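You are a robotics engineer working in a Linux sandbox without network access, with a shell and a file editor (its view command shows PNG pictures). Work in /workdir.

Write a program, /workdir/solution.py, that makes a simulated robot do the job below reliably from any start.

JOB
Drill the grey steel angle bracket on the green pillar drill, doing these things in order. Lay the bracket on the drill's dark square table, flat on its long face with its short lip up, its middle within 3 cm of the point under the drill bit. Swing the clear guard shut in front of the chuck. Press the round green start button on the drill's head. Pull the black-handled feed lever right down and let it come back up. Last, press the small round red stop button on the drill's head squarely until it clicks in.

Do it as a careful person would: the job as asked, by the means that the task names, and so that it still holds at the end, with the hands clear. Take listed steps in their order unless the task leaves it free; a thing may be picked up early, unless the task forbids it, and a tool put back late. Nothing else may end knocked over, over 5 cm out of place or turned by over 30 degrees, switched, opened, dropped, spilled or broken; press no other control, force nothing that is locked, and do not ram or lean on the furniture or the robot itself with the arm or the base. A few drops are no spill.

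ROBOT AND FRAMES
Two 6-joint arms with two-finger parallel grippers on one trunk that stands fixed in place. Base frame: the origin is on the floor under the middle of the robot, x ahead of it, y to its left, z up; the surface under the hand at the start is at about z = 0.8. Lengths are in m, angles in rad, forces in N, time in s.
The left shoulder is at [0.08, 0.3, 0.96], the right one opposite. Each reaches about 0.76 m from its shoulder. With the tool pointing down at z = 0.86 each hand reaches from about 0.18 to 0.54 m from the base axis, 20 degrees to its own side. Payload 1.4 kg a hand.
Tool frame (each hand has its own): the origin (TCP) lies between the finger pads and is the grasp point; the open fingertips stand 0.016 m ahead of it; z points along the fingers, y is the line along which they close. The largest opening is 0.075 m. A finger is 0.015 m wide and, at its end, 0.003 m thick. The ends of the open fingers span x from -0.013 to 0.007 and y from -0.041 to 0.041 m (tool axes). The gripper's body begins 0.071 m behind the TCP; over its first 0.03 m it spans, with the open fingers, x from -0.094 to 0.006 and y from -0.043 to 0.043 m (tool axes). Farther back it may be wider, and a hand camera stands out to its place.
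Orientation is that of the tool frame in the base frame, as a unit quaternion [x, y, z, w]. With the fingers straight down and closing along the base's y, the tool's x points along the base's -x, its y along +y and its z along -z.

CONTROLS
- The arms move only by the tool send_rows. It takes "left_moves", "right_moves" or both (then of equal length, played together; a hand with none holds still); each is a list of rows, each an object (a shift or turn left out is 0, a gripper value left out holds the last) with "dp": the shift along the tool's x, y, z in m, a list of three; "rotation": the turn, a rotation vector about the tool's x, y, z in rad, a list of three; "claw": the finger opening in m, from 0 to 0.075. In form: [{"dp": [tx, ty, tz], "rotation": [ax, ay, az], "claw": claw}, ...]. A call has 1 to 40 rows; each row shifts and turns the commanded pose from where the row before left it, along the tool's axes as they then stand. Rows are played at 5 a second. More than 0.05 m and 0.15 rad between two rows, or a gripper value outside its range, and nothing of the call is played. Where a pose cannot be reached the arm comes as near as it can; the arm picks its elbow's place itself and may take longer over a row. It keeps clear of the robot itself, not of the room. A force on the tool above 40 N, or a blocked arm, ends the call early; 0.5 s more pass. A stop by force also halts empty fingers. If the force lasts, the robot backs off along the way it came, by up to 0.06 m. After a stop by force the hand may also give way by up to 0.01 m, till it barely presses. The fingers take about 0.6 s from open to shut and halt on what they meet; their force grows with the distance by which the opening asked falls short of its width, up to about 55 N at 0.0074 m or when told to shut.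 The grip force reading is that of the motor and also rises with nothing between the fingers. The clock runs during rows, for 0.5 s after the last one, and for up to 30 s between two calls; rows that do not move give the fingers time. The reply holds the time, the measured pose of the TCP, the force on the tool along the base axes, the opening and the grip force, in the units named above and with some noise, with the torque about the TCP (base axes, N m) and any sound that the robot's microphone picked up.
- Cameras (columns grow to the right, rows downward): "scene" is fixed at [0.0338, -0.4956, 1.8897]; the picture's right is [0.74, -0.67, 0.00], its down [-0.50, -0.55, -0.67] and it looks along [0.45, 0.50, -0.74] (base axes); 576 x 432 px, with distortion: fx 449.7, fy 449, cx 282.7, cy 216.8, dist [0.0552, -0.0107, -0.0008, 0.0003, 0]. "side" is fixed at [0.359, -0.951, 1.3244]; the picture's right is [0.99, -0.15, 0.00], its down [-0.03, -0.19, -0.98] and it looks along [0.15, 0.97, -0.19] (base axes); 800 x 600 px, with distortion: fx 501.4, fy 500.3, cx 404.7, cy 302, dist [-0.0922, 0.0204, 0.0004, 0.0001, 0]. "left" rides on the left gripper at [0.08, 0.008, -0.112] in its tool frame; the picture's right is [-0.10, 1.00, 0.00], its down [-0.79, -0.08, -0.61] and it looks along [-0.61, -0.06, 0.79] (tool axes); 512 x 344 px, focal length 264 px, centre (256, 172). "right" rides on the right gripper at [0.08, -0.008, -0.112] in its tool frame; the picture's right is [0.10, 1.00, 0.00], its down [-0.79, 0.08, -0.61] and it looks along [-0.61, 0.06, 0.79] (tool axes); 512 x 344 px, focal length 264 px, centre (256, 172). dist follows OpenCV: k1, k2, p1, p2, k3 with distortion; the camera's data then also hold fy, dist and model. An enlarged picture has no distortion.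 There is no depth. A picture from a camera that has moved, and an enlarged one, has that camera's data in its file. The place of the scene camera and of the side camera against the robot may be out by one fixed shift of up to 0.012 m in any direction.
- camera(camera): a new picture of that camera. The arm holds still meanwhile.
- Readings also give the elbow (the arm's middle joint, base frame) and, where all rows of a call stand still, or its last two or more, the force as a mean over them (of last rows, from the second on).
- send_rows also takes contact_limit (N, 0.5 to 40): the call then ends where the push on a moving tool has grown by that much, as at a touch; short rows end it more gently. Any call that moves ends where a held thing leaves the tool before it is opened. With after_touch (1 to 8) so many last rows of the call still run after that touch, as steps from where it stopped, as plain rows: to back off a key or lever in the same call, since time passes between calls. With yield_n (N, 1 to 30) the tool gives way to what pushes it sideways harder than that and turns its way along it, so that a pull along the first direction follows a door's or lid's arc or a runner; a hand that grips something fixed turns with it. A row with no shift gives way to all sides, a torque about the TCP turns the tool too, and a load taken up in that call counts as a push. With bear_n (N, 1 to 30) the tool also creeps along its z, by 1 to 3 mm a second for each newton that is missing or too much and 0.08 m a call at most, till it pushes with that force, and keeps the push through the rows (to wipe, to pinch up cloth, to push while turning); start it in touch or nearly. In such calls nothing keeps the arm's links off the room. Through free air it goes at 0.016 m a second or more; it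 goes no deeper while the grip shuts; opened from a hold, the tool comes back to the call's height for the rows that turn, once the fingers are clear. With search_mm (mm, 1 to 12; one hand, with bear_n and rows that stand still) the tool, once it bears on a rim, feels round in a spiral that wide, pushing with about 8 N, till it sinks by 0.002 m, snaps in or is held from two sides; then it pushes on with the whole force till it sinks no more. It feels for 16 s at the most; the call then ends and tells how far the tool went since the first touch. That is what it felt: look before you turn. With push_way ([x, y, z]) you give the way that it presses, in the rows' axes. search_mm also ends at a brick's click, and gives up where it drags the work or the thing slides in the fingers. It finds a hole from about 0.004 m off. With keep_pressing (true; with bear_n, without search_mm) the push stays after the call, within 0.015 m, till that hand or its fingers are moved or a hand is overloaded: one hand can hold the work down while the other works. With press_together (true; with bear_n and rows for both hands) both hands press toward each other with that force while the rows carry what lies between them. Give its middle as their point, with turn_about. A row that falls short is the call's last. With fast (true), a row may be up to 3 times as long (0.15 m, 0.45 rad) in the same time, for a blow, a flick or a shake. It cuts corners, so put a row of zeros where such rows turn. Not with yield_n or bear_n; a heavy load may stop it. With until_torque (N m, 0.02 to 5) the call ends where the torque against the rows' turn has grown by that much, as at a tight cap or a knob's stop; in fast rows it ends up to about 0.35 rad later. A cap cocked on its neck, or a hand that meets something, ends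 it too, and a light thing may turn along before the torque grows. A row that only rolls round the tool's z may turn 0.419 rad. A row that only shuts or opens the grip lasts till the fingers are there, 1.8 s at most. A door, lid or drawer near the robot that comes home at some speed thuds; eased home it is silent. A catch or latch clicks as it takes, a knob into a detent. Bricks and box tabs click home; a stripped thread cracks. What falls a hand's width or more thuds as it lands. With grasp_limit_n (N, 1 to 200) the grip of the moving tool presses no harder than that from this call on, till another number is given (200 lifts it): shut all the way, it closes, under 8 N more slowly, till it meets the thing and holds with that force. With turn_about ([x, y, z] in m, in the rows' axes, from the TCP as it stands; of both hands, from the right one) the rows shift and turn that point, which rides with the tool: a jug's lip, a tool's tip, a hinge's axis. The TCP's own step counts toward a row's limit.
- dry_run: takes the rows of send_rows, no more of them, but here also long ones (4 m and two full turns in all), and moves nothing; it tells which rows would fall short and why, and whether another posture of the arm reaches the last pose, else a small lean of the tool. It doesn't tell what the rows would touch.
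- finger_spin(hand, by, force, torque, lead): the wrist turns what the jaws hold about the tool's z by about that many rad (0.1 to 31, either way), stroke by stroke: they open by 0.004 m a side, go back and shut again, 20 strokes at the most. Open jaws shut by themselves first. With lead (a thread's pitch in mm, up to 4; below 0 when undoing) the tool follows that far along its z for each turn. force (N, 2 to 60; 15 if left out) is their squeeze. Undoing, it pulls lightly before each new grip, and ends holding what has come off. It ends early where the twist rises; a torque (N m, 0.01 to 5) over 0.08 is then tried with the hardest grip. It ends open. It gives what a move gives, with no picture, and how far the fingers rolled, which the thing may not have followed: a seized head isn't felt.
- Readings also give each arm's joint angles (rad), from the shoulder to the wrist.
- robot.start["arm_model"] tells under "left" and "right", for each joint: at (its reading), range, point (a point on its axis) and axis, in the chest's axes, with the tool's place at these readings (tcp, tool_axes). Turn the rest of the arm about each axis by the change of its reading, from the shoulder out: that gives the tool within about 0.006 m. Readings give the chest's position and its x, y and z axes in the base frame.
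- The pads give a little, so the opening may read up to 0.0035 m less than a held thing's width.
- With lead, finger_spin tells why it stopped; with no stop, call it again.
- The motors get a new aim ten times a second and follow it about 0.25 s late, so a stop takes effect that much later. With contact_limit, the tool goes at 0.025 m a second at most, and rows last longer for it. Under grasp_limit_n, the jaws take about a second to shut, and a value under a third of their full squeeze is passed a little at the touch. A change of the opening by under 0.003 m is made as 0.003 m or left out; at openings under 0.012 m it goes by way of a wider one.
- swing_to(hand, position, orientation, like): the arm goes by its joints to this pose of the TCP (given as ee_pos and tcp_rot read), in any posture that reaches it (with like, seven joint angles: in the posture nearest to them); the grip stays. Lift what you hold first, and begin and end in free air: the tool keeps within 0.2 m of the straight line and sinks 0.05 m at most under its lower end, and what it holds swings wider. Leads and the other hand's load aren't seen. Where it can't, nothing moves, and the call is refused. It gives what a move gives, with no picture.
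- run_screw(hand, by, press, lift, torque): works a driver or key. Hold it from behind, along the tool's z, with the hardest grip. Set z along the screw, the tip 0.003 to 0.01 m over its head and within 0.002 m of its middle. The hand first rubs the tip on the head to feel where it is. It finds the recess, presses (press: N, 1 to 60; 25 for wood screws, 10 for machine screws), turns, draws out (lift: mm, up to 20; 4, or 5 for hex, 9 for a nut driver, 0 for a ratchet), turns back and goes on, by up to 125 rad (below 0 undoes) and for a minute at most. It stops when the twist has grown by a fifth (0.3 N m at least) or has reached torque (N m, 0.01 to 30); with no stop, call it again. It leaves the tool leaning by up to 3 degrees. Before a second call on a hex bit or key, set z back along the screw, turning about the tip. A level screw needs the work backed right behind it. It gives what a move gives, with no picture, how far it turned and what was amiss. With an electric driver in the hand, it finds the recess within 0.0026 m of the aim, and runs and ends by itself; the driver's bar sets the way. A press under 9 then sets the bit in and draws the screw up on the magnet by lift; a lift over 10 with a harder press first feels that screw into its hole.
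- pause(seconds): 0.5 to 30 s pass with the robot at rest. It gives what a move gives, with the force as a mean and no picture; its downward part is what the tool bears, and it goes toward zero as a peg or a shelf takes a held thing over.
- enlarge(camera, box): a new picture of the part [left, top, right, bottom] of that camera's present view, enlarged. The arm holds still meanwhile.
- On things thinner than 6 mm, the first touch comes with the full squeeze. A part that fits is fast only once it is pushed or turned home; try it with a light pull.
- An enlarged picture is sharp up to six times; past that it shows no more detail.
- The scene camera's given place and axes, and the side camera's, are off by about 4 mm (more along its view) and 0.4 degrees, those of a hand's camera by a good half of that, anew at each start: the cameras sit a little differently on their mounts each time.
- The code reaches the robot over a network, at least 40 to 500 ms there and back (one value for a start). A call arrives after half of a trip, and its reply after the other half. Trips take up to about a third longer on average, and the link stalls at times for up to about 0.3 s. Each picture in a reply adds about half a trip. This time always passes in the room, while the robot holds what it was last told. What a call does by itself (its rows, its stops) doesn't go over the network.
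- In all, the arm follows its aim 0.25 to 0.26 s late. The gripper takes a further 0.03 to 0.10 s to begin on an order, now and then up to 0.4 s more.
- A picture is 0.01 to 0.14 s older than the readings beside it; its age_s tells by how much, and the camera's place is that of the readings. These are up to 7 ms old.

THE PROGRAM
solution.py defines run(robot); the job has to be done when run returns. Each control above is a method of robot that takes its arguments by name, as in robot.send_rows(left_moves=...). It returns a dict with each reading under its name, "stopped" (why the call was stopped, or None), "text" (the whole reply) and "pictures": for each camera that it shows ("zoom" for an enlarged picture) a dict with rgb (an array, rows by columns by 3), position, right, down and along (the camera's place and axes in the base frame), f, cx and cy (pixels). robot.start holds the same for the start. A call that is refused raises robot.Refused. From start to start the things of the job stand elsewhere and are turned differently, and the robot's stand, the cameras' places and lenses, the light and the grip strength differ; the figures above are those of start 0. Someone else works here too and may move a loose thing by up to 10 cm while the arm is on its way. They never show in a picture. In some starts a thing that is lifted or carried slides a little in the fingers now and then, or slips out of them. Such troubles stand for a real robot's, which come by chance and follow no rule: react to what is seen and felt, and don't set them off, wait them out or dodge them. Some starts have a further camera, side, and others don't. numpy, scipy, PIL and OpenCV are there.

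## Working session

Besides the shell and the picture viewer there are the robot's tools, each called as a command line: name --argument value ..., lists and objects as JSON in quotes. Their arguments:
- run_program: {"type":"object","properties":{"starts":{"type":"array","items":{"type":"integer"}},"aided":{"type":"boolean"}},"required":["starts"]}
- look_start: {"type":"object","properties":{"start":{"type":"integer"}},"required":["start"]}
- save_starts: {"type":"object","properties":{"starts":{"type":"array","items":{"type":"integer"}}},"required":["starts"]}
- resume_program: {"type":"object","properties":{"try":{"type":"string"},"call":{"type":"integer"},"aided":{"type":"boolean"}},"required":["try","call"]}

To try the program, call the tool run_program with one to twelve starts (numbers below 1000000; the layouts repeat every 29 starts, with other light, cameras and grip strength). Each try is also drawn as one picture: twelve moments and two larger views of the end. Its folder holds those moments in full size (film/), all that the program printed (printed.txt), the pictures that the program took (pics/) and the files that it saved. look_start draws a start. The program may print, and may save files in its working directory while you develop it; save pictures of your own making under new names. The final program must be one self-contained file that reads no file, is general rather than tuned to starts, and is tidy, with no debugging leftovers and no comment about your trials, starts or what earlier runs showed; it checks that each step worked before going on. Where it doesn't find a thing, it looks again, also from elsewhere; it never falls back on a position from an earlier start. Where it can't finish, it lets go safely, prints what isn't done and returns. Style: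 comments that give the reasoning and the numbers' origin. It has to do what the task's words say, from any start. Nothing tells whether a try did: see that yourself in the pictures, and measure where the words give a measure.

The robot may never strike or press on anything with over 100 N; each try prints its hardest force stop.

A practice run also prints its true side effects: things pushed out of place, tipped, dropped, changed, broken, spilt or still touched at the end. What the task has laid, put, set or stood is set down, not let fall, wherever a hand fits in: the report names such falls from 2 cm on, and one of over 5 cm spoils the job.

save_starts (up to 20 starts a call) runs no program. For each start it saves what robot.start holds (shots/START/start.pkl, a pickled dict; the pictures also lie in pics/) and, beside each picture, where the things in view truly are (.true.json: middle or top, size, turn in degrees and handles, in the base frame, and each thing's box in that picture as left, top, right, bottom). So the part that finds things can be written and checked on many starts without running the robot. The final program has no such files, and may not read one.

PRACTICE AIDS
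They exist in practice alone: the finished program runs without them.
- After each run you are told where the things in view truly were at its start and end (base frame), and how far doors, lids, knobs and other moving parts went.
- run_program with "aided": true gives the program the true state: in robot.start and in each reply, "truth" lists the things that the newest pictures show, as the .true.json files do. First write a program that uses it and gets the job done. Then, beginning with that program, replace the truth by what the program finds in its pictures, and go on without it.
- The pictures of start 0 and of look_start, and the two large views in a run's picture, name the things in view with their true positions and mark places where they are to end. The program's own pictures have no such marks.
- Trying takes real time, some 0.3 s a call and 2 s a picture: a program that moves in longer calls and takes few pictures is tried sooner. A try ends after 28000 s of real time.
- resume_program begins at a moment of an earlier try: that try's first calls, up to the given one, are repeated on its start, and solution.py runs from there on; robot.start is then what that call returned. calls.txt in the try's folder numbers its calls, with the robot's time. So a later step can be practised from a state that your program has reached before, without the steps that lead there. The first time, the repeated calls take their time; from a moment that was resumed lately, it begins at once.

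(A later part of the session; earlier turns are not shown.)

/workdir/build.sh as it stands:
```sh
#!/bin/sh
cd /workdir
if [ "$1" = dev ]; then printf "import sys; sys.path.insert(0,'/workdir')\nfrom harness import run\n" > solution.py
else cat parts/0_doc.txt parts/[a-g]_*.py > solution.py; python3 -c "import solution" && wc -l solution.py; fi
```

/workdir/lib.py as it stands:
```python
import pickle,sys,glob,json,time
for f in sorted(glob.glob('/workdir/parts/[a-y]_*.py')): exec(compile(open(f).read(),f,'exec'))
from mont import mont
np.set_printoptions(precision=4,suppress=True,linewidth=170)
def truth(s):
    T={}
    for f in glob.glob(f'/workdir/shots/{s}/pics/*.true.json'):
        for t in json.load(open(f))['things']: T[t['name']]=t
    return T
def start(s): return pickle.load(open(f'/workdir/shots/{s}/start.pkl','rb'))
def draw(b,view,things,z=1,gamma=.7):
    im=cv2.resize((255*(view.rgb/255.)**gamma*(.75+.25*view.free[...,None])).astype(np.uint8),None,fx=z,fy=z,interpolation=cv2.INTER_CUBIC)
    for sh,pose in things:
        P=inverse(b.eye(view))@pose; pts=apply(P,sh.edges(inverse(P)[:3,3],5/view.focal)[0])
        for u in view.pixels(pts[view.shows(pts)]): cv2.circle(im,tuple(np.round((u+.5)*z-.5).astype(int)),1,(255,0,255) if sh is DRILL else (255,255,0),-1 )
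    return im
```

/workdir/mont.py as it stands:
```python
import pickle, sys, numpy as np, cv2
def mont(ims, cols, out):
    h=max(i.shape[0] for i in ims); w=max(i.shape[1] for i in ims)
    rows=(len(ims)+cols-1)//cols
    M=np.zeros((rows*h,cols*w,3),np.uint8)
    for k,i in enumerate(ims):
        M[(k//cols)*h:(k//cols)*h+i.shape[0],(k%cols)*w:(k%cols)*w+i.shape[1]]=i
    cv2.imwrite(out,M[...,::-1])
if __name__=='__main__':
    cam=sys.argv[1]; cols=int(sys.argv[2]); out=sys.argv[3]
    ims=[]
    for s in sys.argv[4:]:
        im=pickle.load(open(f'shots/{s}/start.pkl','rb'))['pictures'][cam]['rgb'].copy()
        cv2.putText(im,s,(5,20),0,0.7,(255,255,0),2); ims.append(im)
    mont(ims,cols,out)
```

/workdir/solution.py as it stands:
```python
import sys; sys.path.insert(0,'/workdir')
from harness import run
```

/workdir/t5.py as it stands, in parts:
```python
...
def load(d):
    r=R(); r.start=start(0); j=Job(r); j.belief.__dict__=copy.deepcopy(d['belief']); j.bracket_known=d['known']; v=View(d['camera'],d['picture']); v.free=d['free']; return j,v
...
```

```bash
cd /workdir && sed -n 400,790p parts/g_job.py
```

```text
                                for count in range(3, len(slide) + 1))

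        nearest = astray(start), None
        # With a nearly straight elbow the readings of a tip that bears on the bench are poor, so such pushes come last.
        for least in (1, .5, 0):
            waiting, seen = list(pushes_from(start, [], .99 * least)), set()
            while waiting and len(seen) < 40:
                waiting.sort(key=lambda item: -item[0])
                _, done, push, slide = waiting.pop()
                cell = (*np.round(slide[-1][:2, 3] / .012), round(yaw_of(slide[-1]) / 10))
                plan = cell not in seen and self.push_poses(*push, slide, .99 * least)
                if plan:
                    seen.add(cell)
                    series = done + [(slide, *plan)]
                    # A push falls short by a centimetre at times, so the bracket has to be easy to take there too.
                    if all(self.plan_carry(pose)[0] > .5 for pose in slide[-2:]):
                        return series[0]
                    nearest = min(nearest, (astray(slide[-1]), series[0]), key=lambda item: item[0])
                    waiting += pushes_from(slide[-1], series, .99 * least)
        if nearest[1] is None:
            raise Trouble("the bracket lies where no hand can take or push it")
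        return nearest[1]

    def push(self, slide, hand, poses):
        arm = self.use(hand)
        arm.travel(hover(shifted(poses[0], .02 * Z)))
        self.check_place(hand)
        poses = [shifted(pose, (self.lying() - slide[0])[:3, 3]) for pose in poses]
        arm.grip(0)
        arm.creep(shifted(poses[0], .035 * Z), within=.004)
        arm.creep(shifted(poses[0], .014 * Z), within=.003)
        # 3.5 N keeps the tip down at the 8 mm face. Where it leads the way it would dig in like a chisel,
        # so there it only gets the 1 N with which the joints' friction holds an arm up as it reaches out.
        way = (poses[-1] - poses[0])[:2, 3]
        arm.trim, force = np.zeros(6), -Z * (1 if way @ poses[0][:2, 2] > .2 * length(way) else 3.5)
        # The bracket slides at 2 or 3 N. The arm gives 1 mm to 0.12 N, so what it falls short is made up by force.
        for pose in poses + poses[-1:]:
            arm.move(pose, step=.012, force=force)
            force = np.clip(force + 120 * (pose - arm.pose)[:3, 3] * (1, 1, 0), -5, 5)
        self.belief.put_bracket(slide[-1], .008)
        # First a little way back, so as not to lift the bracket's edge.
        clear = shifted(frame(arm.pose[:3, 3], poses[-1][:3, :3]), .3 * (poses[-2] - poses[-1])[:3, 3])
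        arm.move(clear, step=.015)
        arm.move(shifted(clear, .04 * Z), step=.015)
        arm.grip(.075)

    def check_grip(self, arm):
        """See how the bracket sits in the fingers now, and where the hand is under its weight."""
        view = self.hand_view(arm.hand)
        self.belief.loosen(Belief.BRACKET, [.06, .02, .06, .003, .001, .003])
        self.adopt(self.attempt(view, BRACKET, Belief.bracket, .65))
        flange = BRACKET_CORNERS[BRACKET_CORNERS[:, 2] < .01]
        view.block(apply(inverse(self.belief.eye(view)) @ self.belief.bracket(), flange))
        view.maps.clear()
        self.gauge(view)

    def setting_pose(self, arm, target, planned):
        """The tool's pose that lays the bracket on a target, levelled as far as the arm can."""
        held = inverse(arm.pose) @ self.belief.bracket()
        balls, boxes = gripper_balls(JAWS), self.obstacles(but="bracket")
        for share in (1, .5, 0):
            axes = blend(planned, target @ inverse(held), share)[:3, :3]
            bracket = frame(axes=axes) @ held
            lowest = apply(bracket, BRACKET_CORNERS)[:, 2].min()
            pose = frame(target[:3, 3] - (*bracket[:2, 3], lowest), axes)
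            if arm.ease([pose], balls, boxes) > 0:
                break
        return pose

    def holding(self, arm):
        """The 8 mm lip reads 4.5 to 8 mm, as the pads give."""
        return .004 < arm.width < .012

    def carry(self, way, target):
        arm = self.use(way[0])
        arm.travel(hover(grasp(self.lying(), *way[1:])))
        self.check_place(arm.hand)
        start = self.lying()
        taking, planned = grasp(start, *way[1:]), grasp(target, *way[1:])
        arm.grip(JAWS)
        arm.creep(taking)
        arm.grip(0)
        if not self.holding(arm):
            raise Trouble("the fingers missed the lip")
        # The closing fingers centre the lip.
        self.belief.put_bracket(shifted(start, start[:3, 1] * ((arm.pose - taking)[:3, 3] @ start[:3, 1])), .003)
        self.belief.take_bracket(arm.hand)
        arm.creep(shifted(taking, .012 * Z), within=.005)
        if not on_table(start):
            arm.move(hover(taking), step=.015)
            arm.travel(shifted(hover(planned), .01 * Z))
            self.check_grip(arm)
        setting = self.setting_pose(arm, target, planned)
        arm.creep(shifted(setting, .012 * Z), within=.003)
        if not self.holding(arm):
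            raise Trouble("the bracket slipped out")
        self.set_down(arm, setting)

    def set_down(self, arm, pose):
        """Lower the bracket and let the surface take its weight before the fingers open."""
        # If it has slid down in the fingers it touches down early, by no more than the lip's 22 mm.
        arm.creep(shifted(pose, .001 * Z), within=.003, slack=.022)
        arm.move(shifted(pose, -.003 * Z), share=.3)
        arm.trim = np.zeros(6)
        arm.move(frame(arm.pose[:3, 3], pose[:3, :3]), share=0)
        arm.grip(JAWS)
        self.belief.put_bracket(self.lying(), .005)
        arm.move(hover(arm.pose), step=.012)

    def recover(self):
        """After a mishap: lay down what is still held, open the fingers and draw the hands up."""
        for arm in self.arms.values():
            if arm.loaded and self.holding(arm):
                self.lay_aside(arm)
            elif not arm.resting:
                if arm.loaded:
                    x, y, z = self.belief.bracket()[:3, 3]
                    level = max([level for level in surface_at(x, y) if level < z + .01], default=BENCH_Z)
                    self.belief.put_bracket(flat(x, y, level, yaw_of(self.belief.bracket())), .01)
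                arm.grip(np.clip(arm.width + .01, JAWS, .075))
                arm.trim = np.zeros(6)
                arm.move(hover(arm.pose), step=.012)
            arm.confirm_command()

    def lay_aside(self, arm):
        """Set a held bracket down on the surface under it, or else on a free stretch of bench."""
        now = self.belief.bracket()
        x, y, z = now[:3, 3]
        below = [flat(x, y, level, yaw_of(now)) for level in surface_at(x, y) if -.01 < z - level < .07]
        target = (below or BENCH_STOPS)[0]
        pose = self.setting_pose(arm, target, shifted(arm.pose, (target - now)[:3, 3]))
        if not below:
            arm.travel(hover(pose))
        self.set_down(arm, pose)

    def lay_bracket(self):
        """Look, make one carry or push, and look again, until the bracket is seen under the bit."""
        def under_bit():
            # Seen to 3 mm or so, a bracket within 2 cm is safely within the task's 3 cm.
            return on_table(self.lying()) and length(self.lying()[:2, 3]) < .02

        self.find_bracket()
        for _ in range(12):
            if under_bit():
                return
            self.known_holds = {}
            start = self.lying()
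            ease, way, target = self.plan_carry(start)
            if way and (ease > .5 or start[2, 3] > BENCH_Z):
                if self.look_closely(way[0]):
                    self.carry(way, target)
                    if under_bit():
                        self.find_bracket()
            else:
                slide, hand, poses = self.plan_push(start)
                if self.look_closely(hand):
                    self.push(slide, hand, poses)
                    self.find_bracket()
                    if self.moved(start) < .006:
                        raise Trouble("the push did not shift the bracket")
        raise Trouble("the bracket could not be brought under the bit")

    # -- guard, buttons, lever

    def easiest(self, choices, poses_for, opening, but):
        """Of choices (hand, manner), the first that is easy, or else the easiest, for all the poses of a step."""
        balls, boxes = gripper_balls(opening), self.obstacles(but)
        ease, hand, manner = max(((min(self.arms[hand].ease(poses_for(manner), balls, boxes), .6), hand, manner)
                                  for hand, manner in choices), key=lambda item: item[0])
        if ease <= 0:
            raise Trouble("no hand reaches the " + but)
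        return hand, manner

    def see_guard(self, hand):
        """Measure the guard's angle by the yellow strip along its clear pane."""
        self.arms[hand].grip(.075)
        view = self.look(hand, (-.05, .05, .17), (.3, .35, .26), (70, 60, 80), wanted=.04)
        if view is None:
            raise Trouble("the guard cannot be looked at")
        to_camera = inverse(self.belief.eye(view))

        def yellow(opened, z):
            points = apply(to_camera, [on_guard(.07, along, z, opened) for along in np.linspace(.004, .102, 20)])
            return view.colours(points) @ (.5, .5, -1) * view.shows(points)

        # Yellow signs hang behind the drill, so only what is yellower than above and below it counts.
        angles = np.arange(0, 101, 2)
        scores = [np.clip(yellow(a, .21) - np.maximum(yellow(a, .198), yellow(a, .222)), 0, .6).mean() for a in angles]
        if max(scores) > .15:
            self.guard = angles[np.argmax(scores)]
        return max(scores) > .15

    def shut_guard(self):
        def pushing(manner, opened, off=0):
            # Low on the pane, under its knob and 2 cm from its free edge. The hand turns with the pane:
            # fingers that pointed at the hinge would wedge it.
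            swing, pitch = manner
            return touching(on_guard(.073 + off, .085, .122, opened), aim(-25 - swing * max(opened, 0) / 90, pitch))

        choices = [(hand, (swing, pitch)) for hand in HANDS[::-1] for swing in (35, 25) for pitch in (80, 86, 76)]
        hand, manner = self.easiest(choices, lambda m: [pushing(m, a) for a in (90, 45, 0, -6)], 0, "guard")
        self.calibrate(hand)
        arm = self.use(hand)
        self.see_guard(hand)
        arm.grip(0)
        arm.travel(pushing(manner, self.guard, .04))
        arm.creep(pushing(manner, self.guard, .01), within=.004)
        arm.heard = ""
        # The catch clicks as it takes; past the shut angle each step adds some 5 N.
        for opened in [*np.arange(self.guard, 12, -13), 8, 4, 1, -2, -5, -8]:
            if "click" in arm.heard:
                break
            arm.move(pushing(manner, opened), step=.012)
            if arm.miss(pushing(manner, opened)) > .025:
                raise Trouble("the guard does not give way")
        self.guard = 0
        arm.move(backed(pushing(manner, 0, .03), .02))
        seen = self.see_guard(hand)
        if (self.guard > 10 and seen) or ("click" not in arm.heard and (self.guard > 2 or not seen)):
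            raise Trouble("the guard has not latched")

    def patch(self, view, point):
        """The colour of a 6 mm square on the head's front, or None where the picture doesn't show it."""
        square = [(0, y, z) for y in (-.003, 0, .003) for z in (-.003, 0, .003)]
        spots = apply(inverse(self.belief.eye(view)), point + square)
        return np.median(view.colours(spots), axis=0) if view.shows(spots).mean() > .6 else None

    def see_panel(self, hand):
        """Look at the head. Give the green button's place, the red one's, and whether the lamp is lit."""
        self.calibrate(hand)
        self.arms[hand].grip(.075)
        beside_lamp = LAMP + (.007, .022, 0)
        for aside in (0, -.03, .03):
            view = self.look(hand, (-.079, aside, .31), (.24, .28, .32), (85, 75, 92), wanted=.04)
            colours = [view and self.patch(view, point) for point in (*BUTTONS, LAMP, beside_lamp)]
            if all(colour is not None for colour in colours):
                # A step of 0.5 in log colour is a factor of 1.6, far more than shading makes on one face.
                greener = (colours[0] - colours[1]) @ (-1, 1, 0)
                if abs(greener) > .5:
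                    return (*BUTTONS[::1 if greener > 0 else -1], (colours[2] - colours[3]).mean() > .5)
        raise Trouble("the drill's buttons are not to be made out")

    def switch(self, on):
        """Press the green or the red button, with shut fingers along its axis, unless the lamp shows it done."""
        def poses_for(axes):
            return [touching(button + depth * X, axes) for button in BUTTONS for depth in (-.04, .004)]

        choices = [(hand, aim(yaw, pitch, roll)) for yaw, pitch in ((0, 89), (5, 87), (-5, 87), (10, 85), (-10, 85))
                   for roll in (0, 90, -90) for hand in HANDS]
        hand, axes = self.easiest(choices, poses_for, 0, "buttons")
        green, red, lit = self.see_panel(hand)
        if lit == on and self.pressed == on:
            return
        arm, face = self.use(hand), touching(green if on else red, axes)
        arm.grip(0)
        arm.travel(shifted(face, -.035 * X))
        self.gauge(self.hand_view(hand))
        arm.creep(shifted(face, -.006 * X), within=.0012)
        arm.heard = ""
        self.pressed, self.started = on, self.started or on
        # The button goes in by 4 mm. Aiming at a force rather than deeper keeps the tip from skidding.
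        # It clicks a little before it is right in, which takes 5 N against the joints' friction.
        for force in (3, 5, 9, 14):
            arm.move(shifted(face, .004 * X), step=.004, force=force * X)
            if "click" in arm.heard and force >= 5:
                break
        arm.move(shifted(face, -.002 * X))
        arm.move(shifted(face, -.04 * X), step=.015)
        if self.see_panel(hand)[2] != on:
            raise Trouble("the lamp shows that the drill has not " + ("started" if on else "stopped"))

    def see_lever(self, hand):
        """Look at the lever. Give whether its black handle shows at rest, darker than what is beside it."""
        view = self.look(hand, on_lever(.12) + .02 * Y, (.32, .28, .36, .24), (90, 100, 80, 110), wanted=.04)
        if view is None:
            return False
        handle = np.array([on_lever(radius) for radius in np.linspace(.115, .18, 9)])
        on, beside = (apply(inverse(self.belief.eye(view)), handle - aside * Y) for aside in (0, .028))
        darker = (view.colours(beside) - view.colours(on)).mean(1)[view.shows(on) & view.shows(beside)]
        return len(darker) > 1 and np.median(darker) > .4

    def pull_lever(self):
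        def holding(pitches, pulled):
            # At a yaw of 10 degrees the pads lie flat on the outward leaning handle all the way.
            # The wrist goes along with the lever's turn as far as it can; for the rest the handle turns in the pads.
            # It is held near its end: farther in, the fingertips would catch on the belt cover.
            return frame(on_lever(.177, pulled), aim(10, np.interp(pulled, (0, LEVER_ON_WORK), pitches)))

        def lead(pulled, force, squeeze):
            """Aim at an angle with a pull along the arc. Give the angle reached, or None if the handle got away."""
            way = on_lever(1, pulled + 1) - on_lever(1, pulled)
            try:
                arm.tug(holding(pitches, pulled), force * way / length(way), squeeze)
            except Trouble as trouble:
                # A soft arm that merely sticks may count as blocked; it can go on from where it is.
                if "blocked" not in str(trouble):
                    return None
            x, _, z = arm.pose[:3, 3] - LEVER_HUB
            return LEVER_REST - np.degrees(np.arctan2(z, -x)) if in_hand() else None

        def in_hand():
            return .024 < arm.width < .035      # the handle reads about 30 mm

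        choices = [(hand, (top, bottom)) for hand in HANDS for bottom in (112, 104) for top in (92, 100, 108, 116)]
        hand, pitches = self.easiest(choices, lambda p: [holding(p, a) for a in range(0, 91, 30)], .055, "lever")
        self.calibrate(hand)
        arm = self.use(hand)
        arm.grip(.075)
        self.see_lever(hand)
        arm.travel(backed(holding(pitches, 0), .075))
        self.gauge(self.hand_view(hand))
        arm.grip(.055)
        arm.creep(holding(pitches, 0))
        arm.grip(0, limit=14)
        arm.trim = np.zeros(6)
        # Each step aims 5 degrees ahead, and what it falls short adds to the pull. The lever is right down
        # when it gives no more under a growing pull, near the angle at which the bit meets the flange.
        pulled, force, stalled = 0, 2, 0
        while stalled < 3 and in_hand() and force < 18 and pulled < LEVER_STOP:
            # The pads hold 0.75 of the squeeze. More squeeze than is needed keeps the handle from turning
            # in them, which stops mattering at the bottom.
            reached = lead(pulled + 5, force, 45 if pulled + 5 > LEVER_ON_WORK else max(14, 3 * force))
            if reached is None:
                break
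            force += .35 * (pulled + 5 - reached)
            stalled = stalled + 1 if reached > LEVER_ON_WORK - 3 and reached - pulled < 1.5 else 0
            pulled = reached
        # Let the spring lift the lever, with the hand going along so that it doesn't fly up. The fingers
        # open 12 degrees short of the top, where they are still well clear of the belt cover.
        for back in np.linspace(pulled, min(pulled, 12 + max(pulled - LEVER_ON_WORK, 0)), 10)[1:]:
            if in_hand():
                lead(back, back / 60, 26)
        arm.grip(.06)
        arm.move(backed(arm.pose, .08), step=.015)
        arm.confirm_command()
        arm.grip(.075)
        if stalled < 2 and pulled < LEVER_STOP:
            raise Trouble("the lever did not come right down")
        if not self.see_lever(hand):
            raise Trouble("the lever is not seen to be up again")

    def repeat(self, step, tries):
        """Do a step. After a mishap, recover and begin it anew; the recovery may need several tries as well."""
        for failed in range(tries):
            try:
                if failed:
                    self.recover()
                return step()
            except Trouble as trouble:
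                if failed == tries - 1:
                    raise
                print("Trying again:", trouble)

    def finish(self):
        for arm in self.arms.values():
            arm.rest()

    def leave_safe(self):
        """When the job can't be finished: let go, stop the drill if it was started, and draw back."""
        steps = [("let go", self.recover)]
        steps += [("stop the drill", lambda: self.switch(False))] if self.started else []
        for name, step in steps + [("take the hands away", self.finish)]:
            try:
                self.repeat(step, 3)
            except (Trouble, self.robot.Refused) as trouble:
                print("Could not %s: %s" % (name, trouble))


def run(robot):
    job = Job(robot)
    # The bracket gets the most tries: it may be moved by someone or slip, and takes several carries.
    steps = [("find the drill", job.find_drill, 1),
             ("lay the bracket under the bit", job.lay_bracket, 9),
             ("shut the guard", job.shut_guard, 4),
             ("make sure that the bracket is still under the bit", job.lay_bracket, 9),
             ("start the drill", lambda: job.switch(True), 4),
             ("pull the feed lever", job.pull_lever, 4),
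             ("stop the drill", lambda: job.switch(False), 4),
             ("take the hands away", job.finish, 3)]
    for done, (_, step, tries) in enumerate(steps):
        try:
            job.repeat(step, tries)
        except (Trouble, robot.Refused) as trouble:
            print("Giving up:", trouble)
            print("Not done:", "; ".join(name for name, *_ in steps[done:]))
            job.leave_safe()
            return
    print("The bracket is drilled and the drill is stopped.")
```

```bash
cd /workdir && ls runs/052_start727985 && cat t23.py && grep -n "" runs/052_start727985/calls.txt | sed -n 108,210p | cut -c1-220
```

```text
calls.pkl
calls.txt
dev.txt
film
film.png
pics
printed.txt
shots.pkl
solution.py
spots.pkl
from lib import *
L=pickle.load(open('runs/%s/calls.pkl'%sys.argv[1],'rb')); h=sys.argv[2]; cmd=read_pose(L[0][2],h)
for i,(n,k,o) in enumerate(L):
    for r in k.get(h+'_moves',[]): cmd=cmd@frame(r.get('dp',(0,0,0)),turn(r.get('rotation',(0,0,0))))
    if int(sys.argv[3])<=i<=int(sys.argv[4]) and h+'_moves' in k:
        p=read_pose(o,h); print(i,p[:3,3],((cmd-p)[:3,3]*1000).round(1),np.degrees(joints_for(h,p)).round(1),np.degrees(joints_for(h,cmd)-joints_for(h,p)).round(1),o[h+'_force'],[l[:60] for l in o['text'].split('\n') if 'reach' in l or 'itself' in l])
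108:108 193.4 s send_rows
109:109 195.1 s send_rows
110:110 195.3 s camera
111:111 197.4 s send_rows
112:112 197.6 s camera
113:113 199.2 s send_rows
114:114 200.5 s send_rows
115:115 201.8 s send_rows
116:116 203.1 s send_rows
117:117 204.4 s send_rows
118:118 205.6 s send_rows
119:119 206.9 s send_rows
120:120 211.2 s send_rows
121:121 212.1 s send_rows
122:122 212.9 s send_rows
123:123 213.8 s send_rows
124:124 215.2 s send_rows
125:125 216.3 s send_rows
126:126 217.2 s send_rows
127:127 218.0 s send_rows
128:128 218.9 s send_rows
129:129 219.8 s send_rows
130:130 221.5 s send_rows
131:131 223.2 s send_rows
132:132 224.8 s send_rows
133:133 226.5 s send_rows
134:134 228.2 s send_rows
135:135 229.9 s send_rows
136:136 231.8 s send_rows
137:137 233.6 s send_rows
138:138 235.5 s send_rows
139:139 237.4 s send_rows
140:140 239.3 s send_rows
141:141 241.4 s send_rows
142:142 242.8 s send_rows
143:143 244.0 s send_rows
144:144 244.9 s send_rows
145:145 245.8 s send_rows
146:146 246.6 s send_rows
147:147 247.5 s send_rows
148:148 248.4 s send_rows
149:149 249.3 s send_rows
150:150 250.1 s send_rows
151:151 251.0 s send_rows
152:152 252.3 s send_rows
153:153 254.2 s send_rows
154:154 255.1 s swing_to
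155:155 256.4 s send_rows
156:156 257.4 s send_rows
157:157 259.3 s send_rows
158:158 260.4 s send_rows
159:159 261.7 s send_rows
160:160 261.9 s camera
161:161 264.1 s send_rows
162:162 264.2 s camera
163:163 265.9 s send_rows
164:164 267.2 s send_rows
165:165 268.5 s send_rows
166:166 269.7 s send_rows
167:167 271.0 s send_rows
168:168 272.3 s send_rows
169:169 273.6 s send_rows
170:170 277.9 s send_rows
171:171 278.9 s send_rows
172:172 279.7 s send_rows
173:173 281.1 s send_rows
174:174 282.0 s send_rows
175:175 282.9 s send_rows
176:176 283.9 s send_rows
177:177 284.8 s send_rows
178:178 285.6 s send_rows
179:179 286.5 s send_rows
180:180 288.2 s send_rows
181:181 289.9 s send_rows
182:182 291.6 s send_rows
183:183 293.5 s send_rows
184:184 295.4 s send_rows
185:185 297.2 s send_rows
186:186 299.1 s send_rows
187:187 301.0 s send_rows
188:188 302.9 s send_rows
189:189 304.8 s send_rows
190:190 306.6 s send_rows
191:191 308.5 s send_rows
192:192 310.6 s send_rows
193:193 312.7 s send_rows
194:194 314.0 s send_rows
195:195 314.9 s send_rows
196:196 315.7 s send_rows
197:197 316.6 s send_rows
198:198 317.5 s send_rows
199:199 318.3 s send_rows
200:200 319.2 s send_rows
201:201 320.1 s send_rows
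202:202 321.0 s send_rows
203:203 322.2 s send_rows
204:204 324.4 s send_rows
205:205 325.6 s send_rows
206:206 327.1 s send_rows
207:207 327.3 s camera
208:208 328.8 s send_rows
209:209 333.1 s send_rows
210:210 338.5 s send_rows
```

```bash
cd /workdir && cat harness.py && cat parts/b_shapes.py
```

```text
"development only: logs every call, and every fit against the truth"
import sys; sys.path.insert(0,'/workdir')
import lib, pickle, numpy as np, time, traceback
from lib import *
class Proxy:
    def __init__(s,robot,replay=None):
        s.r=robot; s.start=replay[0][2] if replay else robot.start; s.Refused=getattr(robot,'Refused',KeyError); s.log=[('start',{},s.start)]; s.T={}; s.take(s.start); s.replay=replay; s.t=0; s.cmd={h:read_pose(s.start,h) for h in HANDS}
    def take(s,o):
        for t in o.get('truth',[]) or []: s.T[t['name']]=t
        s.t=o.get('time',getattr(s,'t',0))
    def __getattr__(s,n):
        def f(**k):
            if s.replay and len(s.log)<len(s.replay):
                assert s.replay[len(s.log)][0]==n,(len(s.log),n); o=s.replay[len(s.log)][2]
            else: o=getattr(s.r,n)(**k)
            rep=s.replay and len(s.log)<len(s.replay)
            if rep: k=s.replay[len(s.log)][1]
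            for h in HANDS:
                for r in k.get(h+'_moves',[]): s.cmd[h]=s.cmd[h]@frame(r.get('dp',(0,0,0)),turn(r.get('rotation',(0,0,0))))
                if o.get('stopped') and (h+'_moves' in k): s.cmd[h]=read_pose(o,h)
                if rep and h+'_moves' in k: S['job'].arms[h].command=s.cmd[h]
            s.log.append((n,k,o)); s.take(o)
            ex=[l for l in o['text'].split('\n') if l.startswith(('heard','stopped')) or 'out of reach' in l or 'itself' in l]
            if ex: out('   !',len(s.log)-1,[e[:110] for e in ex])
            return o
        return f
LOG=[]; DATA=[]
def out(*a): LOG.append(' '.join(str(x) for x in a))
def P(T): return '(%.3f %.3f %.3f y%.0f)'%(*T[:3,3],yaw_of(T))
S={}
def shot_now(*a): S['shot'](*a)
def instrument(px,pics):
    def wrap(cls,name,after=None,before=None):
        f=getattr(cls,name)
        def g(self,*a,**k):
            if cls is Job: S['job']=self
            if before: before(self,*a,**k)
            r=f(self,*a,**k)
            if after: after(self,r,*a,**k)
            return r
        setattr(cls,name,g)
    def tb():
        B=px.T.get('engine bracket'); D=px.T.get('drill table')
        return '' if not B or not D else 'true (%.3f %.3f %.3f y%.0f t%s)'%(*(np.array(B['centre'])-D['top']-[0,0,.015]),B['yaw']-90,B['tilt'])
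    def now(n): return px.T.get(n,{}).get('now')
    def head(n,fmt=lambda *a,**k:''): return lambda s,*a,**k: out('#%d t%.0f %s'%(len(px.log)-1,px.t,n),fmt(*a,**k))
    ft=Belief.fit
    def fit(b,view,shape,where,loose=False):
        T0=b.tool(view.camera) if view.camera in HANDS else None
        q=ft(b,view,shape,where,loose); S['q']=q; S['d']=twist_of(inverse(T0)@b.tool(view.camera)) if T0 is not None else np.zeros(6)
        if shape is BRACKET: S.setdefault('bq',[]).append(round(float(q),2))
        return q
    Belief.fit=fit
    def shot(j,v,tag):
        if v is None: return
        im=draw(j.belief,v,[(DRILL,np.eye(4))]+([(BRACKET,j.belief.bracket())] if j.bracket_known else [])); im=cv2.resize(im,(512,344))
        if v.camera in HANDS: im=np.ascontiguousarray(im[::-1,::-1])
        cv2.putText(im,'%d %s %s'%(len(px.log)-1,v.camera,tag),(5,18),0,.6,(255,255,0),2); pics[len(px.log)-1]=im
    S['shot']=shot
    def ag(j,r,v): out('   gauge #%d'%(len(px.log)-1),v.camera,'q%.2f'%S['q'],np.degrees(S['d'][:3]).round(1),(S['d'][3:]*1000).round()); shot(j,v,'q%.2f'%S['q'])
    wrap(Job,'gauge',ag)
    def asb(j,r,v): out('   spot',r,sorted(S.pop('bq',[]))[::-1][:3],P(j.belief.bracket()),tb()); shot(j,v,str(r))
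    def dump(j,v):
        if v is not None:
            B=px.T.get('engine bracket'); D=px.T.get('drill table')
            DATA.append(dict(call=len(px.log)-1,belief=copy.deepcopy(j.belief).__dict__,known=j.bracket_known,camera=v.camera,picture=list(px.log[-1][2]['pictures'].values())[0],free=v.free.copy(),
                true=B and D and (np.array(B['centre'])-D['top']-[0,0,.015],B['yaw']-90,B['tilt'])))
    wrap(Job,'spot_bracket',asb,before=dump)
    wrap(Job,'check_grip',lambda j,r,a: out('   grip',S.pop('bq',''),P(j.belief.bracket()),np.degrees(twist_of(j.belief.bracket())[:3]).round(1),'moved',np.degrees(j.belief.state[4:7]).round(1),(j.belief.state[7:10]*1000).round(),tb()))
    wrap(Job,'carry',before=head('carry',lambda w,t:'%s %s'%(w,P(t))))
    wrap(Job,'push',before=head('push',lambda sl,h,ps:'%s at %s %dcm to %s p%.0f r%.0f'%(h,apply(inverse(sl[0])@ps[0],TIP)[:2].round(3),len(sl)-1,P(sl[-1]),np.degrees(np.arccos(-ps[0][2,2])),np.degrees(np.arctan2(ps[0][2,1],-ps[0][2,0])))))
    wrap(Job,'see_guard',lambda j,r,h: out('   guard',r,j.guard,'true',now('chuck guard')))
    wrap(Job,'see_lever',lambda j,r,h: out('   lever up',r,now('drill feed lever')))
    wrap(Job,'see_panel',lambda j,r,h: out('   panel',h,r[2]))
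    def acp(j,r,h): out('   place',S.pop('bq',''),P(j.belief.bracket()),tb())
    wrap(Job,'check_place',acp); wrap(Job,'find_drill')
    for n in ('find_bracket','set_down','shut_guard','switch','pull_lever','recover','finish'): wrap(Job,n,before=head(n))
    def ac(a,r,goal,**k): a.miss(goal)>.003 and out('   creep',a.hand[0],'#%d'%(len(px.log)-1),((a.pose-goal)[:3,3]*1000).round(1),np.degrees(twist_of(inverse(goal)@a.pose)[:3]).round(1),'trim',np.degrees(a.trim).round(1))
    wrap(Arm,'creep',ac)
    def am(a,r,pose,step=0,**k):
        if 'force' in k and k['force'][2]<0: (LOG[-1].startswith('    lag') or out('    lag')); LOG[-1]+=' %d,%d,%d'%tuple(((a.pose-pose)[:3,3]*1000).round())
        elif 'force' in k: out('      push',a.hand[0],np.round(k['force'],1),((a.pose-pose)[:3,3]*1000).round(1),np.degrees(twist_of(inverse(pose)@a.pose)[:3]).round(1),'F',px.log[-1][2][a.hand+'_force'])
    wrap(Arm,'move',am)
    def at(a,r,pose,force,sq): (LOG[-1].startswith('    lev') or out('    lev')); LOG[-1]+=' %.0f/%.0f:%.0f'%(LEVER_REST-np.degrees(np.arctan2(a.pose[2,3]-.3,.02-a.pose[0,3])),now('drill feed lever') or 0,length(force))
    wrap(Arm,'tug',at)
def run(robot,replay=None):
    px=Proxy(robot,replay); pics={}; instrument(px,pics); t0=time.process_time()
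    lib.print=lambda *a: (out('PRINT',*a),print(*a))
    try: lib.run(px)
    except Exception: tb=[l for l in traceback.format_exc().split('\n') if l.startswith('  File') and 'harness' not in l]; tb=[l.split('/')[-1] for l in tb]+[traceback.format_exc().split('\n')[-2][:200]]; out(*tb); print(tb[-3:])
    out('calls',len(px.log),'t',px.t,'cpu %.0f'%(time.process_time()-t0)); print(LOG[-1])
    if robot is None: return pics
    pickle.dump(DATA,open('spots.pkl','wb'))
    open('dev.txt','w').write('\n'.join(LOG)+'\n'); pickle.dump(px.log,open('calls.pkl','wb')); pickle.dump({k:cv2.imencode('.jpg',v)[1] for k,v in pics.items()},open('shots.pkl','wb'))

def resume(runname,n):
    return lambda robot: run(robot,pickle.load(open(f'/workdir/runs/{runname}/calls.pkl','rb'))[:n+1])

# ---------------------------------------------------------------- shapes

class Shape:
    """Rounded boxes, rods and drawn lines, and the edges that they show to a camera."""

    def __init__(self, boxes=(), rods=(), lines=(), signs=(), solids=()):
        self.boxes = [(np.array(low), np.array(high), r) for low, high, r in boxes]
        self.rods = [(np.array(a), np.array(b), r) for a, b, r in rods]
        self.lines = [pair for line in lines for pair in zip(line, line[1:])]
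        self.signs = [pair for sign in signs for pair in zip(sign, sign[1:] + sign[:1])]
        # Solids hide what lies behind them. They are shrunk, so as not to hide their own edges.
        shrunk = [(low + .3 * r + .001, high - .3 * r - .001) for low, high, r in self.boxes]
        shrunk += [(np.add(low, .0005), np.subtract(high, .0005)) for low, high in solids]
        self.solids = np.reshape(shrunk, (-1, 2, 3))

    def segments(self, eye):
        found = list(self.lines)
        # Signs are on faces that look along -x; at under 7 degrees they are only a streak.
        found += [(a, b) for a, b in self.signs if a[0] - eye[0] > .12 * length(eye - a)]
        for low, high, r in self.boxes:
            for k, si, sj in itertools.product(range(3), (-1, 1), (-1, 1)):
                i, j = (k + 1) % 3, (k + 2) % 3
                a, b = low + r, high - r
                a[i] = b[i] = high[i] - r if si > 0 else low[i] + r
                a[j] = b[j] = high[j] - r if sj > 0 else low[j] + r
                faces_seen = int(si * (eye[i] - a[i]) > r) + int(sj * (eye[j] - a[j]) > r)
                # A rounded edge shows only where it is the outline.
                if faces_seen == 1 or (faces_seen == 2 and r == 0):
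                    out = np.zeros(3)
                    out[i], out[j] = a[j] - eye[j], eye[i] - a[i]
                    out *= r * np.sign(out[i] * si + out[j] * sj) / length(out)
                    found.append((a + out, b + out))
        for a, b, r in self.rods:
            out = np.cross(b - a, eye - a)
            out *= r / length(out)
            found += [(a + out, b + out), (a - out, b - out)]
        return np.array(found)

    def hides(self, points, eye):
        rays = eye - points + 1e-9
        steps = (self.solids[:, :, None] - points) / rays
        enter, leave = steps.min(1).max(2), steps.max(1).min(2)
        return ((enter < leave) & (leave > 0) & (enter < 1)).any(0)

    def on_outline(self, points, directions, eye):
        """Whether the sight passes the shape by, 2 mm to one side of each edge point."""
        aside = np.cross(directions, points - eye)
        aside *= .002 / length(aside)[:, None]
        return ~(self.hides(2 * (points + aside) - eye, eye) & self.hides(2 * (points - aside) - eye, eye))

    def edges(self, eye, spacing):
        """Points on the visible edges, about that angle apart, and the edges' directions."""
        ends = self.segments(eye)
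        along = ends[:, 1] - ends[:, 0]
        sight = ends.mean(1) - eye
        counts = np.clip(length(np.cross(along, sight)) / length(sight) ** 2 / spacing, 1, 25).astype(int)
        which = np.repeat(np.arange(len(ends)), counts)
        share = (np.arange(len(which)) - (np.cumsum(counts) - counts)[which] + .5) / counts[which]
        points = ends[which, 0] + share[:, None] * along[which]
        seen = ~self.hides(points, eye)
        return points[seen], along[which][seen]


def plate(x, y0, y1, z0, z1):
    return [(x, y0, z0), (x, y1, z0), (x, y1, z1), (x, y0, z1)]


def disc(x, y, z, r):
    return [(x, y + r * np.cos(t), z + r * np.sin(t)) for t in np.arange(12) * np.pi / 6]


# The drill's frame has its origin on the table under the bit, x toward the column and z up.
# Its dimensions are those of this type of drill, measured by fitting its edges in pictures.
BENCH_Z = -.12
BENCH_FRONT = -.25
TABLE = ((-.100, -.100, -.0175), (.128, .100, 0), 0)
FENCE = ((.030, -.0585, 0), (.0444, .0585, .0105), 0)
FOOT = ((-.141, -.121, BENCH_Z), (.240, .121, -.077), .0126)
HEAD = ((-.065, -.060, .241), (.209, .060, .400), .0136)
COVER = ((-.079, -.075, .381), (.330, .075, .4405), .020)
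BUTTONS = [np.array([-.079, y, .330]) for y in (.028, -.028)]
LAMP = np.array([-.072, 0, .270])
LEVER_HUB = np.array([.020, -.072, .300])
LEVER_REST = 47.2       # degrees above level
LEVER_STOP = 100        # degrees from rest to its own stop
LEVER_ON_WORK = 80      # the bit hangs 64 mm over the flange and comes down 0.8 mm a degree
GUARD_PIVOT = np.array([.025, .056, 0])


def on_lever(radius, pulled=0):
    """A point of the lever's axis; the lever leans outward by 0.15 of its length."""
    angle = np.radians(LEVER_REST - pulled)
    return LEVER_HUB + radius * np.array([-np.cos(angle), -.15, np.sin(angle)])


def on_guard(out, along, z, opened):
    """A point that swings with the guard. The front pane is 0.07 out and reaches 0.106 along."""
    return GUARD_PIVOT + about(Z, -opened) @ (-out, -along, z)


DRILL = Shape(
    boxes=[TABLE, FENCE, FOOT, HEAD, COVER],
    rods=[((.170, 0, .03), (.170, 0, .24), .028),         # column
          ((0, 0, .19), (0, 0, .24), .020),               # quill
          ((0, 0, .15), (0, 0, .178), .0195),             # chuck
          (on_lever(.11), on_lever(.185), .0135),         # lever's handle
          (on_lever(.03), on_lever(.10), .006)],          # lever's rod
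    signs=[plate(-.0817, -.05, .05, .3954, .4261),        # warning label
           plate(-.0656, .0046, .0514, .3002, .3125),     # words under the buttons
           plate(-.0656, -.0514, -.0046, .3002, .3125)] + [disc(*b, .0103) for b in BUTTONS],
    solids=[((.150, -.020, 0), (.190, .020, .24)), ((-.014, -.014, .125), (.014, .014, .24))])

# The bracket's frame has its origin under its middle; the lip is at its +y end.
# It is 0.09 x 0.05 x 0.03 and bent from 8 mm steel, which makes about 0.35 kg.
BRACKET = Shape(boxes=[((-.025, -.045, 0), (.025, .045, .008), 0),
                       ((-.025, .037, .003), (.025, .045, .03), .0025)])
BRACKET_CORNERS = np.array([(x, y, z) for x in (-.025, .025) for y, z in (
    (-.045, 0), (0, 0), (.045, 0), (.045, .03), (.037, .03), (.037, .008), (-.045, .008))])
BRACKET_WEIGHT = 3.4
BRACKET_BALANCE = np.array([0, .008, .007])
LIP_Y = .041
# Where a fingertip may push it: a spot at the foot of a face, and the direction into that face.
PUSH_SPOTS = [(np.array([side * .025, y, 0]), -side * X) for side in (1, -1) for y in (-.036, -.02, -.005, .008, .021)]
PUSH_SPOTS += [(np.array([0, -.045, 0]), Y)]
# A push that passes the balance point at this distance turns the bracket as much as it shifts it.
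FRICTION_RADIUS = .038
FLANGE_SPOTS = [(x, y, .008) for x in (-.016, -.009, .009, .016) for y in (-.035, -.015, .005, .02)]
GROUND_SPOTS = [(x, y, 0) for x in (-.04, .04) for y in (-.03, 0, .03)] + [(0, -.06, 0), (0, .06, 0)]

# A finger's outline as (tool x, distance from its inner face, tool z), measured in the hand's camera.
FINGER = [(.0092, .0204, -.051), (.0068, .0076, -.0136), (.0068, .0017, .0172),
          (.0026, 0, .0154), (-.0081, 0, .0126), (-.040, 0, -.035)]


def fingers(opening):
    return Shape(lines=[[(x, side * (opening / 2 + out), z) for x, out, z in FINGER] for side in (-1, 1)])


def gripper_bodies(opening):
    """Corners of convex bodies that cover the gripper in its own camera's picture."""
    tip = FINGER[1:5] + [(-.026, 0, -.0136)]
    root = [FINGER[1], tip[-1], (.009, .024, -.051), (.009, .026, -.072), (-.06, 0, -.06)]
    bodies = [[(x, side * (opening / 2 + out), z) for x, out, z in part] for side in (-1, 1) for part in (tip, root)]
    return bodies + [list(itertools.product((-.05, .009), (-opening / 2 - .03, opening / 2 + .03), (-.09, -.058)))]
```

```bash
cd /workdir && python3 - <<'E'
from lib import *
L=pickle.load(open('runs/052_start727985/calls.pkl','rb'))
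for i in list(range(134,146))+list(range(186,196)):
    n,k,o=L[i]
    T={t['name']:t for t in o.get('truth',[])}
    b=T.get('engine bracket',{})
    print(i,len(k.get('right_moves',[])),o['right_force'],o['right_torque'],o['right_gripper_width'],o['right_grip_force'],T.get('drill feed lever',{}).get('now'),b.get('centre'),b.get('yaw'),b.get('tilt'))
print(L[142][2]['text'][:1500])
E
python3 t23.py 052_start727985 right 134 145; cat runs/052_start727985/printed.txt
```

```text
134 5 [-1.9, 0.5, 4.6] [-0.11, -0.03, -0.22] 0.0302 16.7 56.2 [0.647, 0.001, 0.935] 90.0 0
135 5 [-4.7, 0.0, 5.4] [-0.13, -0.01, -0.3] 0.0301 15.9 60.7 [0.647, 0.001, 0.935] 90.0 0
136 6 [-2.9, 2.2, 5.5] [-0.13, 0.02, -0.4] 0.03 22.3 65.1 [0.647, 0.001, 0.935] 90.0 0
137 6 [-3.7, 1.1, 5.2] [-0.06, -0.03, -0.22] 0.03 22.1 69.3 [0.647, 0.001, 0.935] 90.0 0
138 6 [-4.2, 0.0, 4.6] [-0.02, -0.04, -0.15] 0.0299 21.8 74.6 [0.647, 0.001, 0.935] 90.0 0
139 6 [-5.4, 1.2, 3.3] [-0.04, -0.06, -0.19] 0.0299 21.8 78.8 [0.647, 0.001, 0.935] 90.0 0
140 6 [-14.2, -2.0, 3.9] [-0.16, -0.04, -0.2] 0.0297 45.7 80.1 [0.647, 0.001, 0.935] 90.0 0
141 7 [-7.0, 1.1, 2.3] [0.03, -0.31, -0.41] 0.0297 45.0 83.3 [0.65, 0.0, 0.935] 91.0 0
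142 7 [-3.9, -0.6, -1.1] [0.08, 0.25, -0.13] 0.0296 44.3 79.8 [0.65, 0.0, 0.935] 95.0 0
143 2 [-10.1, -3.3, 0.2] [0.26, -0.14, -0.24] 0.0298 24.8 73.0 [0.65, 0.0, 0.935] 95.0 0
144 1 [-7.7, -0.6, 0.0] [0.35, -0.01, -0.18] 0.0298 24.7 66.0 [0.65, 0.0, 0.935] 95.0 0
145 1 [-6.4, -0.6, 0.2] [0.25, 0.09, -0.39] 0.03 25.6 56.8 [0.65, 0.0, 0.935] 95.0 0
186 6 [-2.0, 3.3, 6.4] [-0.07, 0.07, -0.45] 0.03 22.1 64.2 [0.65, 0.0, 0.935] 95.0 0
187 6 [-4.0, 1.9, 4.6] [-0.04, -0.04, -0.34] 0.03 21.5 69.3 [0.65, 0.0, 0.935] 95.0 0
188 6 [-5.4, 0.6, 4.6] [-0.02, -0.03, -0.21] 0.0299 21.0 74.3 [0.65, 0.0, 0.935] 95.0 0
189 6 [-5.7, 1.7, 4.7] [-0.05, 0.07, -0.29] 0.0299 21.5 79.3 [0.65, 0.0, 0.935] 95.0 0
190 6 [-8.4, 0.2, 3.1] [-0.1, -0.09, -0.35] 0.0297 45.2 82.8 [0.65, 0.0, 0.935] 95.0 0
191 6 [-11.8, -1.0, 2.9] [0.09, -0.37, -0.29] 0.0297 45.5 83.8 [0.65, 0.0, 0.935] 95.0 0
192 7 [-13.1, -1.8, 1.9] [0.12, -0.38, -0.35] 0.0297 45.6 83.9 [0.65, 0.0, 0.935] 95.0 0
193 7 [-6.7, -0.1, 3.8] [0.02, -0.08, 0.06] 0.0294 44.1 83.8 [0.65, 0.0, 0.935] 95.0 0
194 3 [0.1, 1.3, 1.4] [0.19, 0.2, -0.16] 0.0299 25.5 68.0 [0.65, 0.0, 0.935] 95.0 0
195 1 [4.9, 1.8, 1.6] [0.17, 0.21, -0.04] 0.0301 27.4 61.4 [0.65, 0.0, 0.935] 95.0 0
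time: 242.8
left_ee_pos: [0.3262, 0.4226, 1.1067]
left_tcp_rot: [-0.001, 0.861, -0.011, 0.509]
left_force: [-0.3, 0.3, 0.6]
left_torque: [0.03, 0.01, -0.02]
left_gripper_width: 0.075
left_grip_force: 0.0
left_joint angles: [-0.728, -0.51, 0.0, 2.0, 0.724, 0.93, -0.4]
left_elbow: [-0.0211, 0.2269, 1.1901]
right_ee_pos: [0.5391, -0.0966, 1.1119]
right_tcp_rot: [-0.036, 0.541, 0.11, 0.833]
right_force: [-3.9, -0.6, -1.1]
right_torque: [0.08, 0.25, -0.13]
right_gripper_width: 0.0296
right_grip_force: 44.3
right_joint angles: [0.49, 0.286, 0.0, 2.22, -1.377, 1.836, -0.059]
right_elbow: [0.1431, -0.2559, 1.213]
right joints allow a turn about the tool's z of: [1.92, -1.92]
chest position: [-0.0002, 0.0001, 0.9599]
chest axes: [[1.0, 0.0, 0.0002], [0.0, 1.0, 0.0], [-0.0002, 0.0, 1.0]]
stops so far: 1, the hardest at 40 N
stopped in row 4 (right hand): the force on the tool passed its limit at 40 N (the readings are from after the stop); the commanded pose is now the measured one
134 [ 0.5093 -0.0983  1.181 ] [  4.5  -0.4 -59.2] [ 30.4  -1.1 122.1 -49.4 -17.7  -3.5] [ 0.   1.9  2.2  6.2 -1.  -0.1] [-1.9, 0.5, 4.6] []
135 [ 0.5124 -0.0979  1.1675] [  4.1  -1.4 -55.6] [ 30.3   0.6 123.6 -52.8 -18.   -3.5] [-0.2  1.7  2.1  5.9 -0.4 -0.2] [-4.7, 0.0, 5.4] []
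136 [ 0.5159 -0.0978  1.1545] [  4.9  -2.3 -54.8] [ 30.1   2.9 125.3 -57.6 -17.8  -3.8] [-0.4  1.8  1.8  6.1 -0.3  0. ] [-2.9, 2.2, 5.5] []
137 [ 0.5204 -0.0978  1.1422] [  5.5  -3.  -53.7] [ 29.7   5.3 126.5 -61.7 -17.3  -3.7] [-0.5  1.9  1.6  5.9 -0.3 -0.2] [-3.7, 1.1, 5.2] []
138 [ 0.5271 -0.0979  1.1275] [  4.8  -3.6 -49.2] [ 29.1   8.4 127.1 -65.6 -16.8  -3.9] [-0.5  1.6  1.4  5.9 -0.3 -0. ] [-4.2, 0.0, 4.6] []
139 [ 0.5335 -0.0979  1.1166] [  6.8  -4.3 -49.9] [ 28.6  11.6 127.3 -70.2 -16.1  -3.8] [-0.7  2.1  1.1  5.8 -0.4 -0.1] [-5.4, 1.2, 3.3] []
140 [ 0.5365 -0.0976  1.1126] [ 11.   -5.3 -54.2] [ 28.3  13.7 127.4 -73.6 -15.7  -3.8] [-1.   2.6  0.4  6.9 -0.3  0.1] [-14.2, -2.0, 3.9] []
141 [ 0.5414 -0.0977  1.1051] [  9.   -5.4 -49.8] [ 28.   15.3 126.9 -74.3 -15.5  -3.8] [-0.9  2.   0.5  6.8 -0.3  0.2] [-7.0, 1.1, 2.3] []
142 [ 0.5391 -0.0966  1.1119] [ 17.   -7.  -61.8] [ 28.1  16.4 127.2 -78.8 -15.2  -3.4] [-1.5  2.8 -0.5 10.  -0.1 -0. ] [-3.9, -0.6, -1.1] []
143 [ 0.5291 -0.0972  1.1284] [ 20.2  -8.7 -75.5] [ 29.    9.  126.7 -66.4 -16.7  -2.4] [-1.9  4.3 -1.5 12.1  0.2 -0.7] [-10.1, -3.3, 0.2] []
144 [ 0.5211 -0.097   1.1474] [ 22.3  -6.2 -71.1] [ 29.7   4.3 125.  -58.  -17.7  -1.9] [-1.8  5.  -2.1 11.1  0.4 -1. ] [-7.7, -0.6, 0.0] []
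145 [ 0.5151 -0.097   1.1724] [ 25.5  -3.5 -72. ] [ 30.4   0.7 121.9 -50.8 -18.7  -1.9] [-1.9  5.6 -2.8 11.5  0.8 -0.7] [-6.4, -0.6, 0.2] []
Trying again: the right hand was stopped: stopped in row 5 (right hand): the held thing left the tool; the commanded pose is now the measured one
Trying again: the lever did not come right down
The bracket is drilled and the drill is stopped.
calls 228 t 364.1 cpu 28
```

View /workdir/runs/052_start727985/film.png

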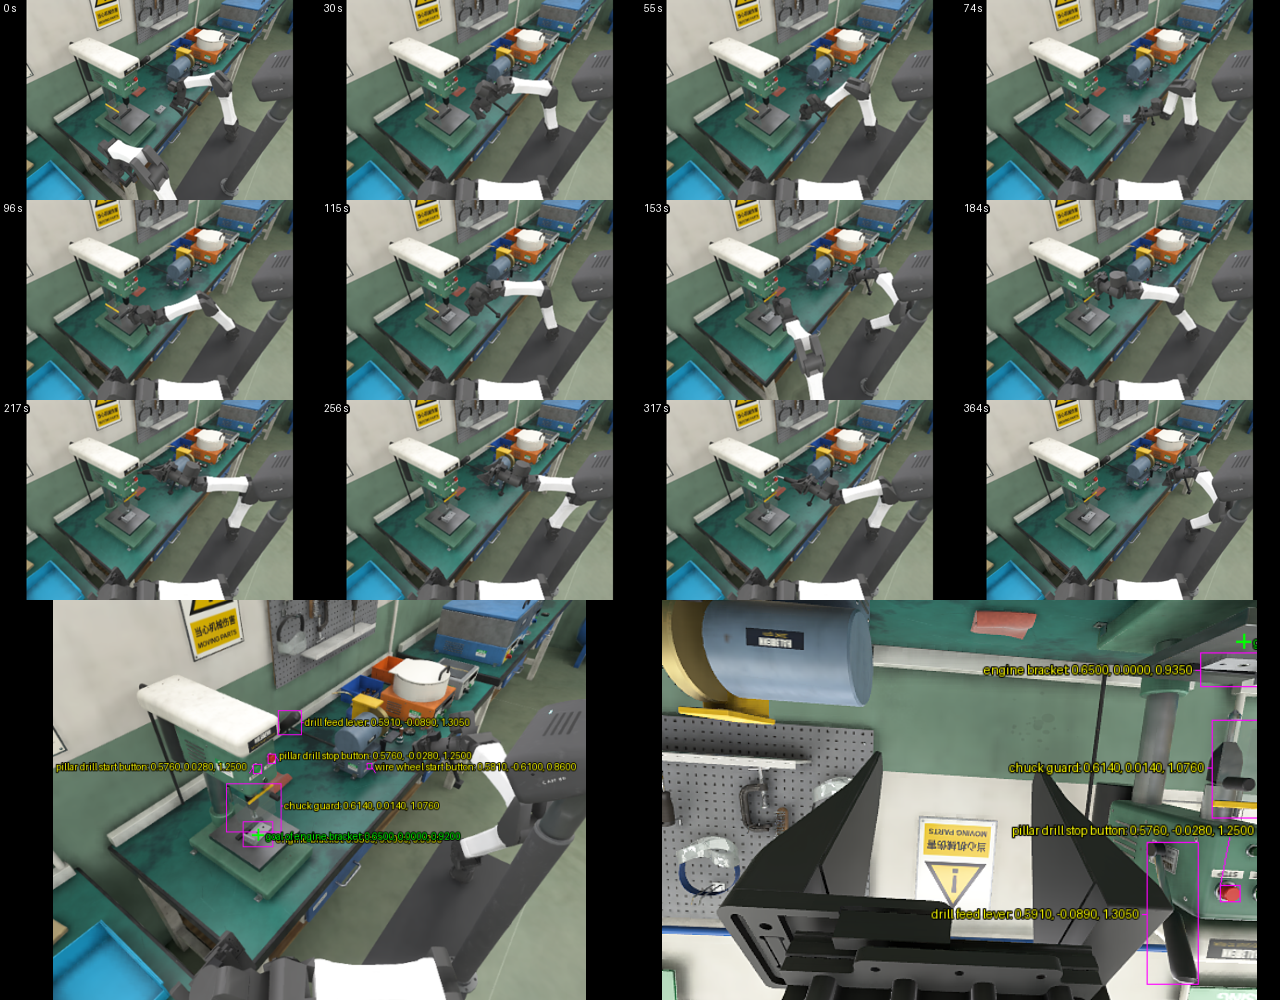

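```bash
cd /workdir && ./build.sh && diff solution.py keep/v8.py && echo same && python3 -c "print([(s,s%29) for s in range(51000,51030)])"
```

```text
1592 solution.py
same
[(51000, 18), (51001, 19), (51002, 20), (51003, 21), (51004, 22), (51005, 23), (51006, 24), (51007, 25), (51008, 26), (51009, 27), (51010, 28), (51011, 0), (51012, 1), (51013, 2), (51014, 3), (51015, 4), (51016, 5), (51017, 6), (51018, 7), (51019, 8), (51020, 9), (51021, 10), (51022, 11), (51023, 12), (51024, 13), (51025, 14), (51026, 15), (51027, 16), (51028, 17), (51029, 18)]
```

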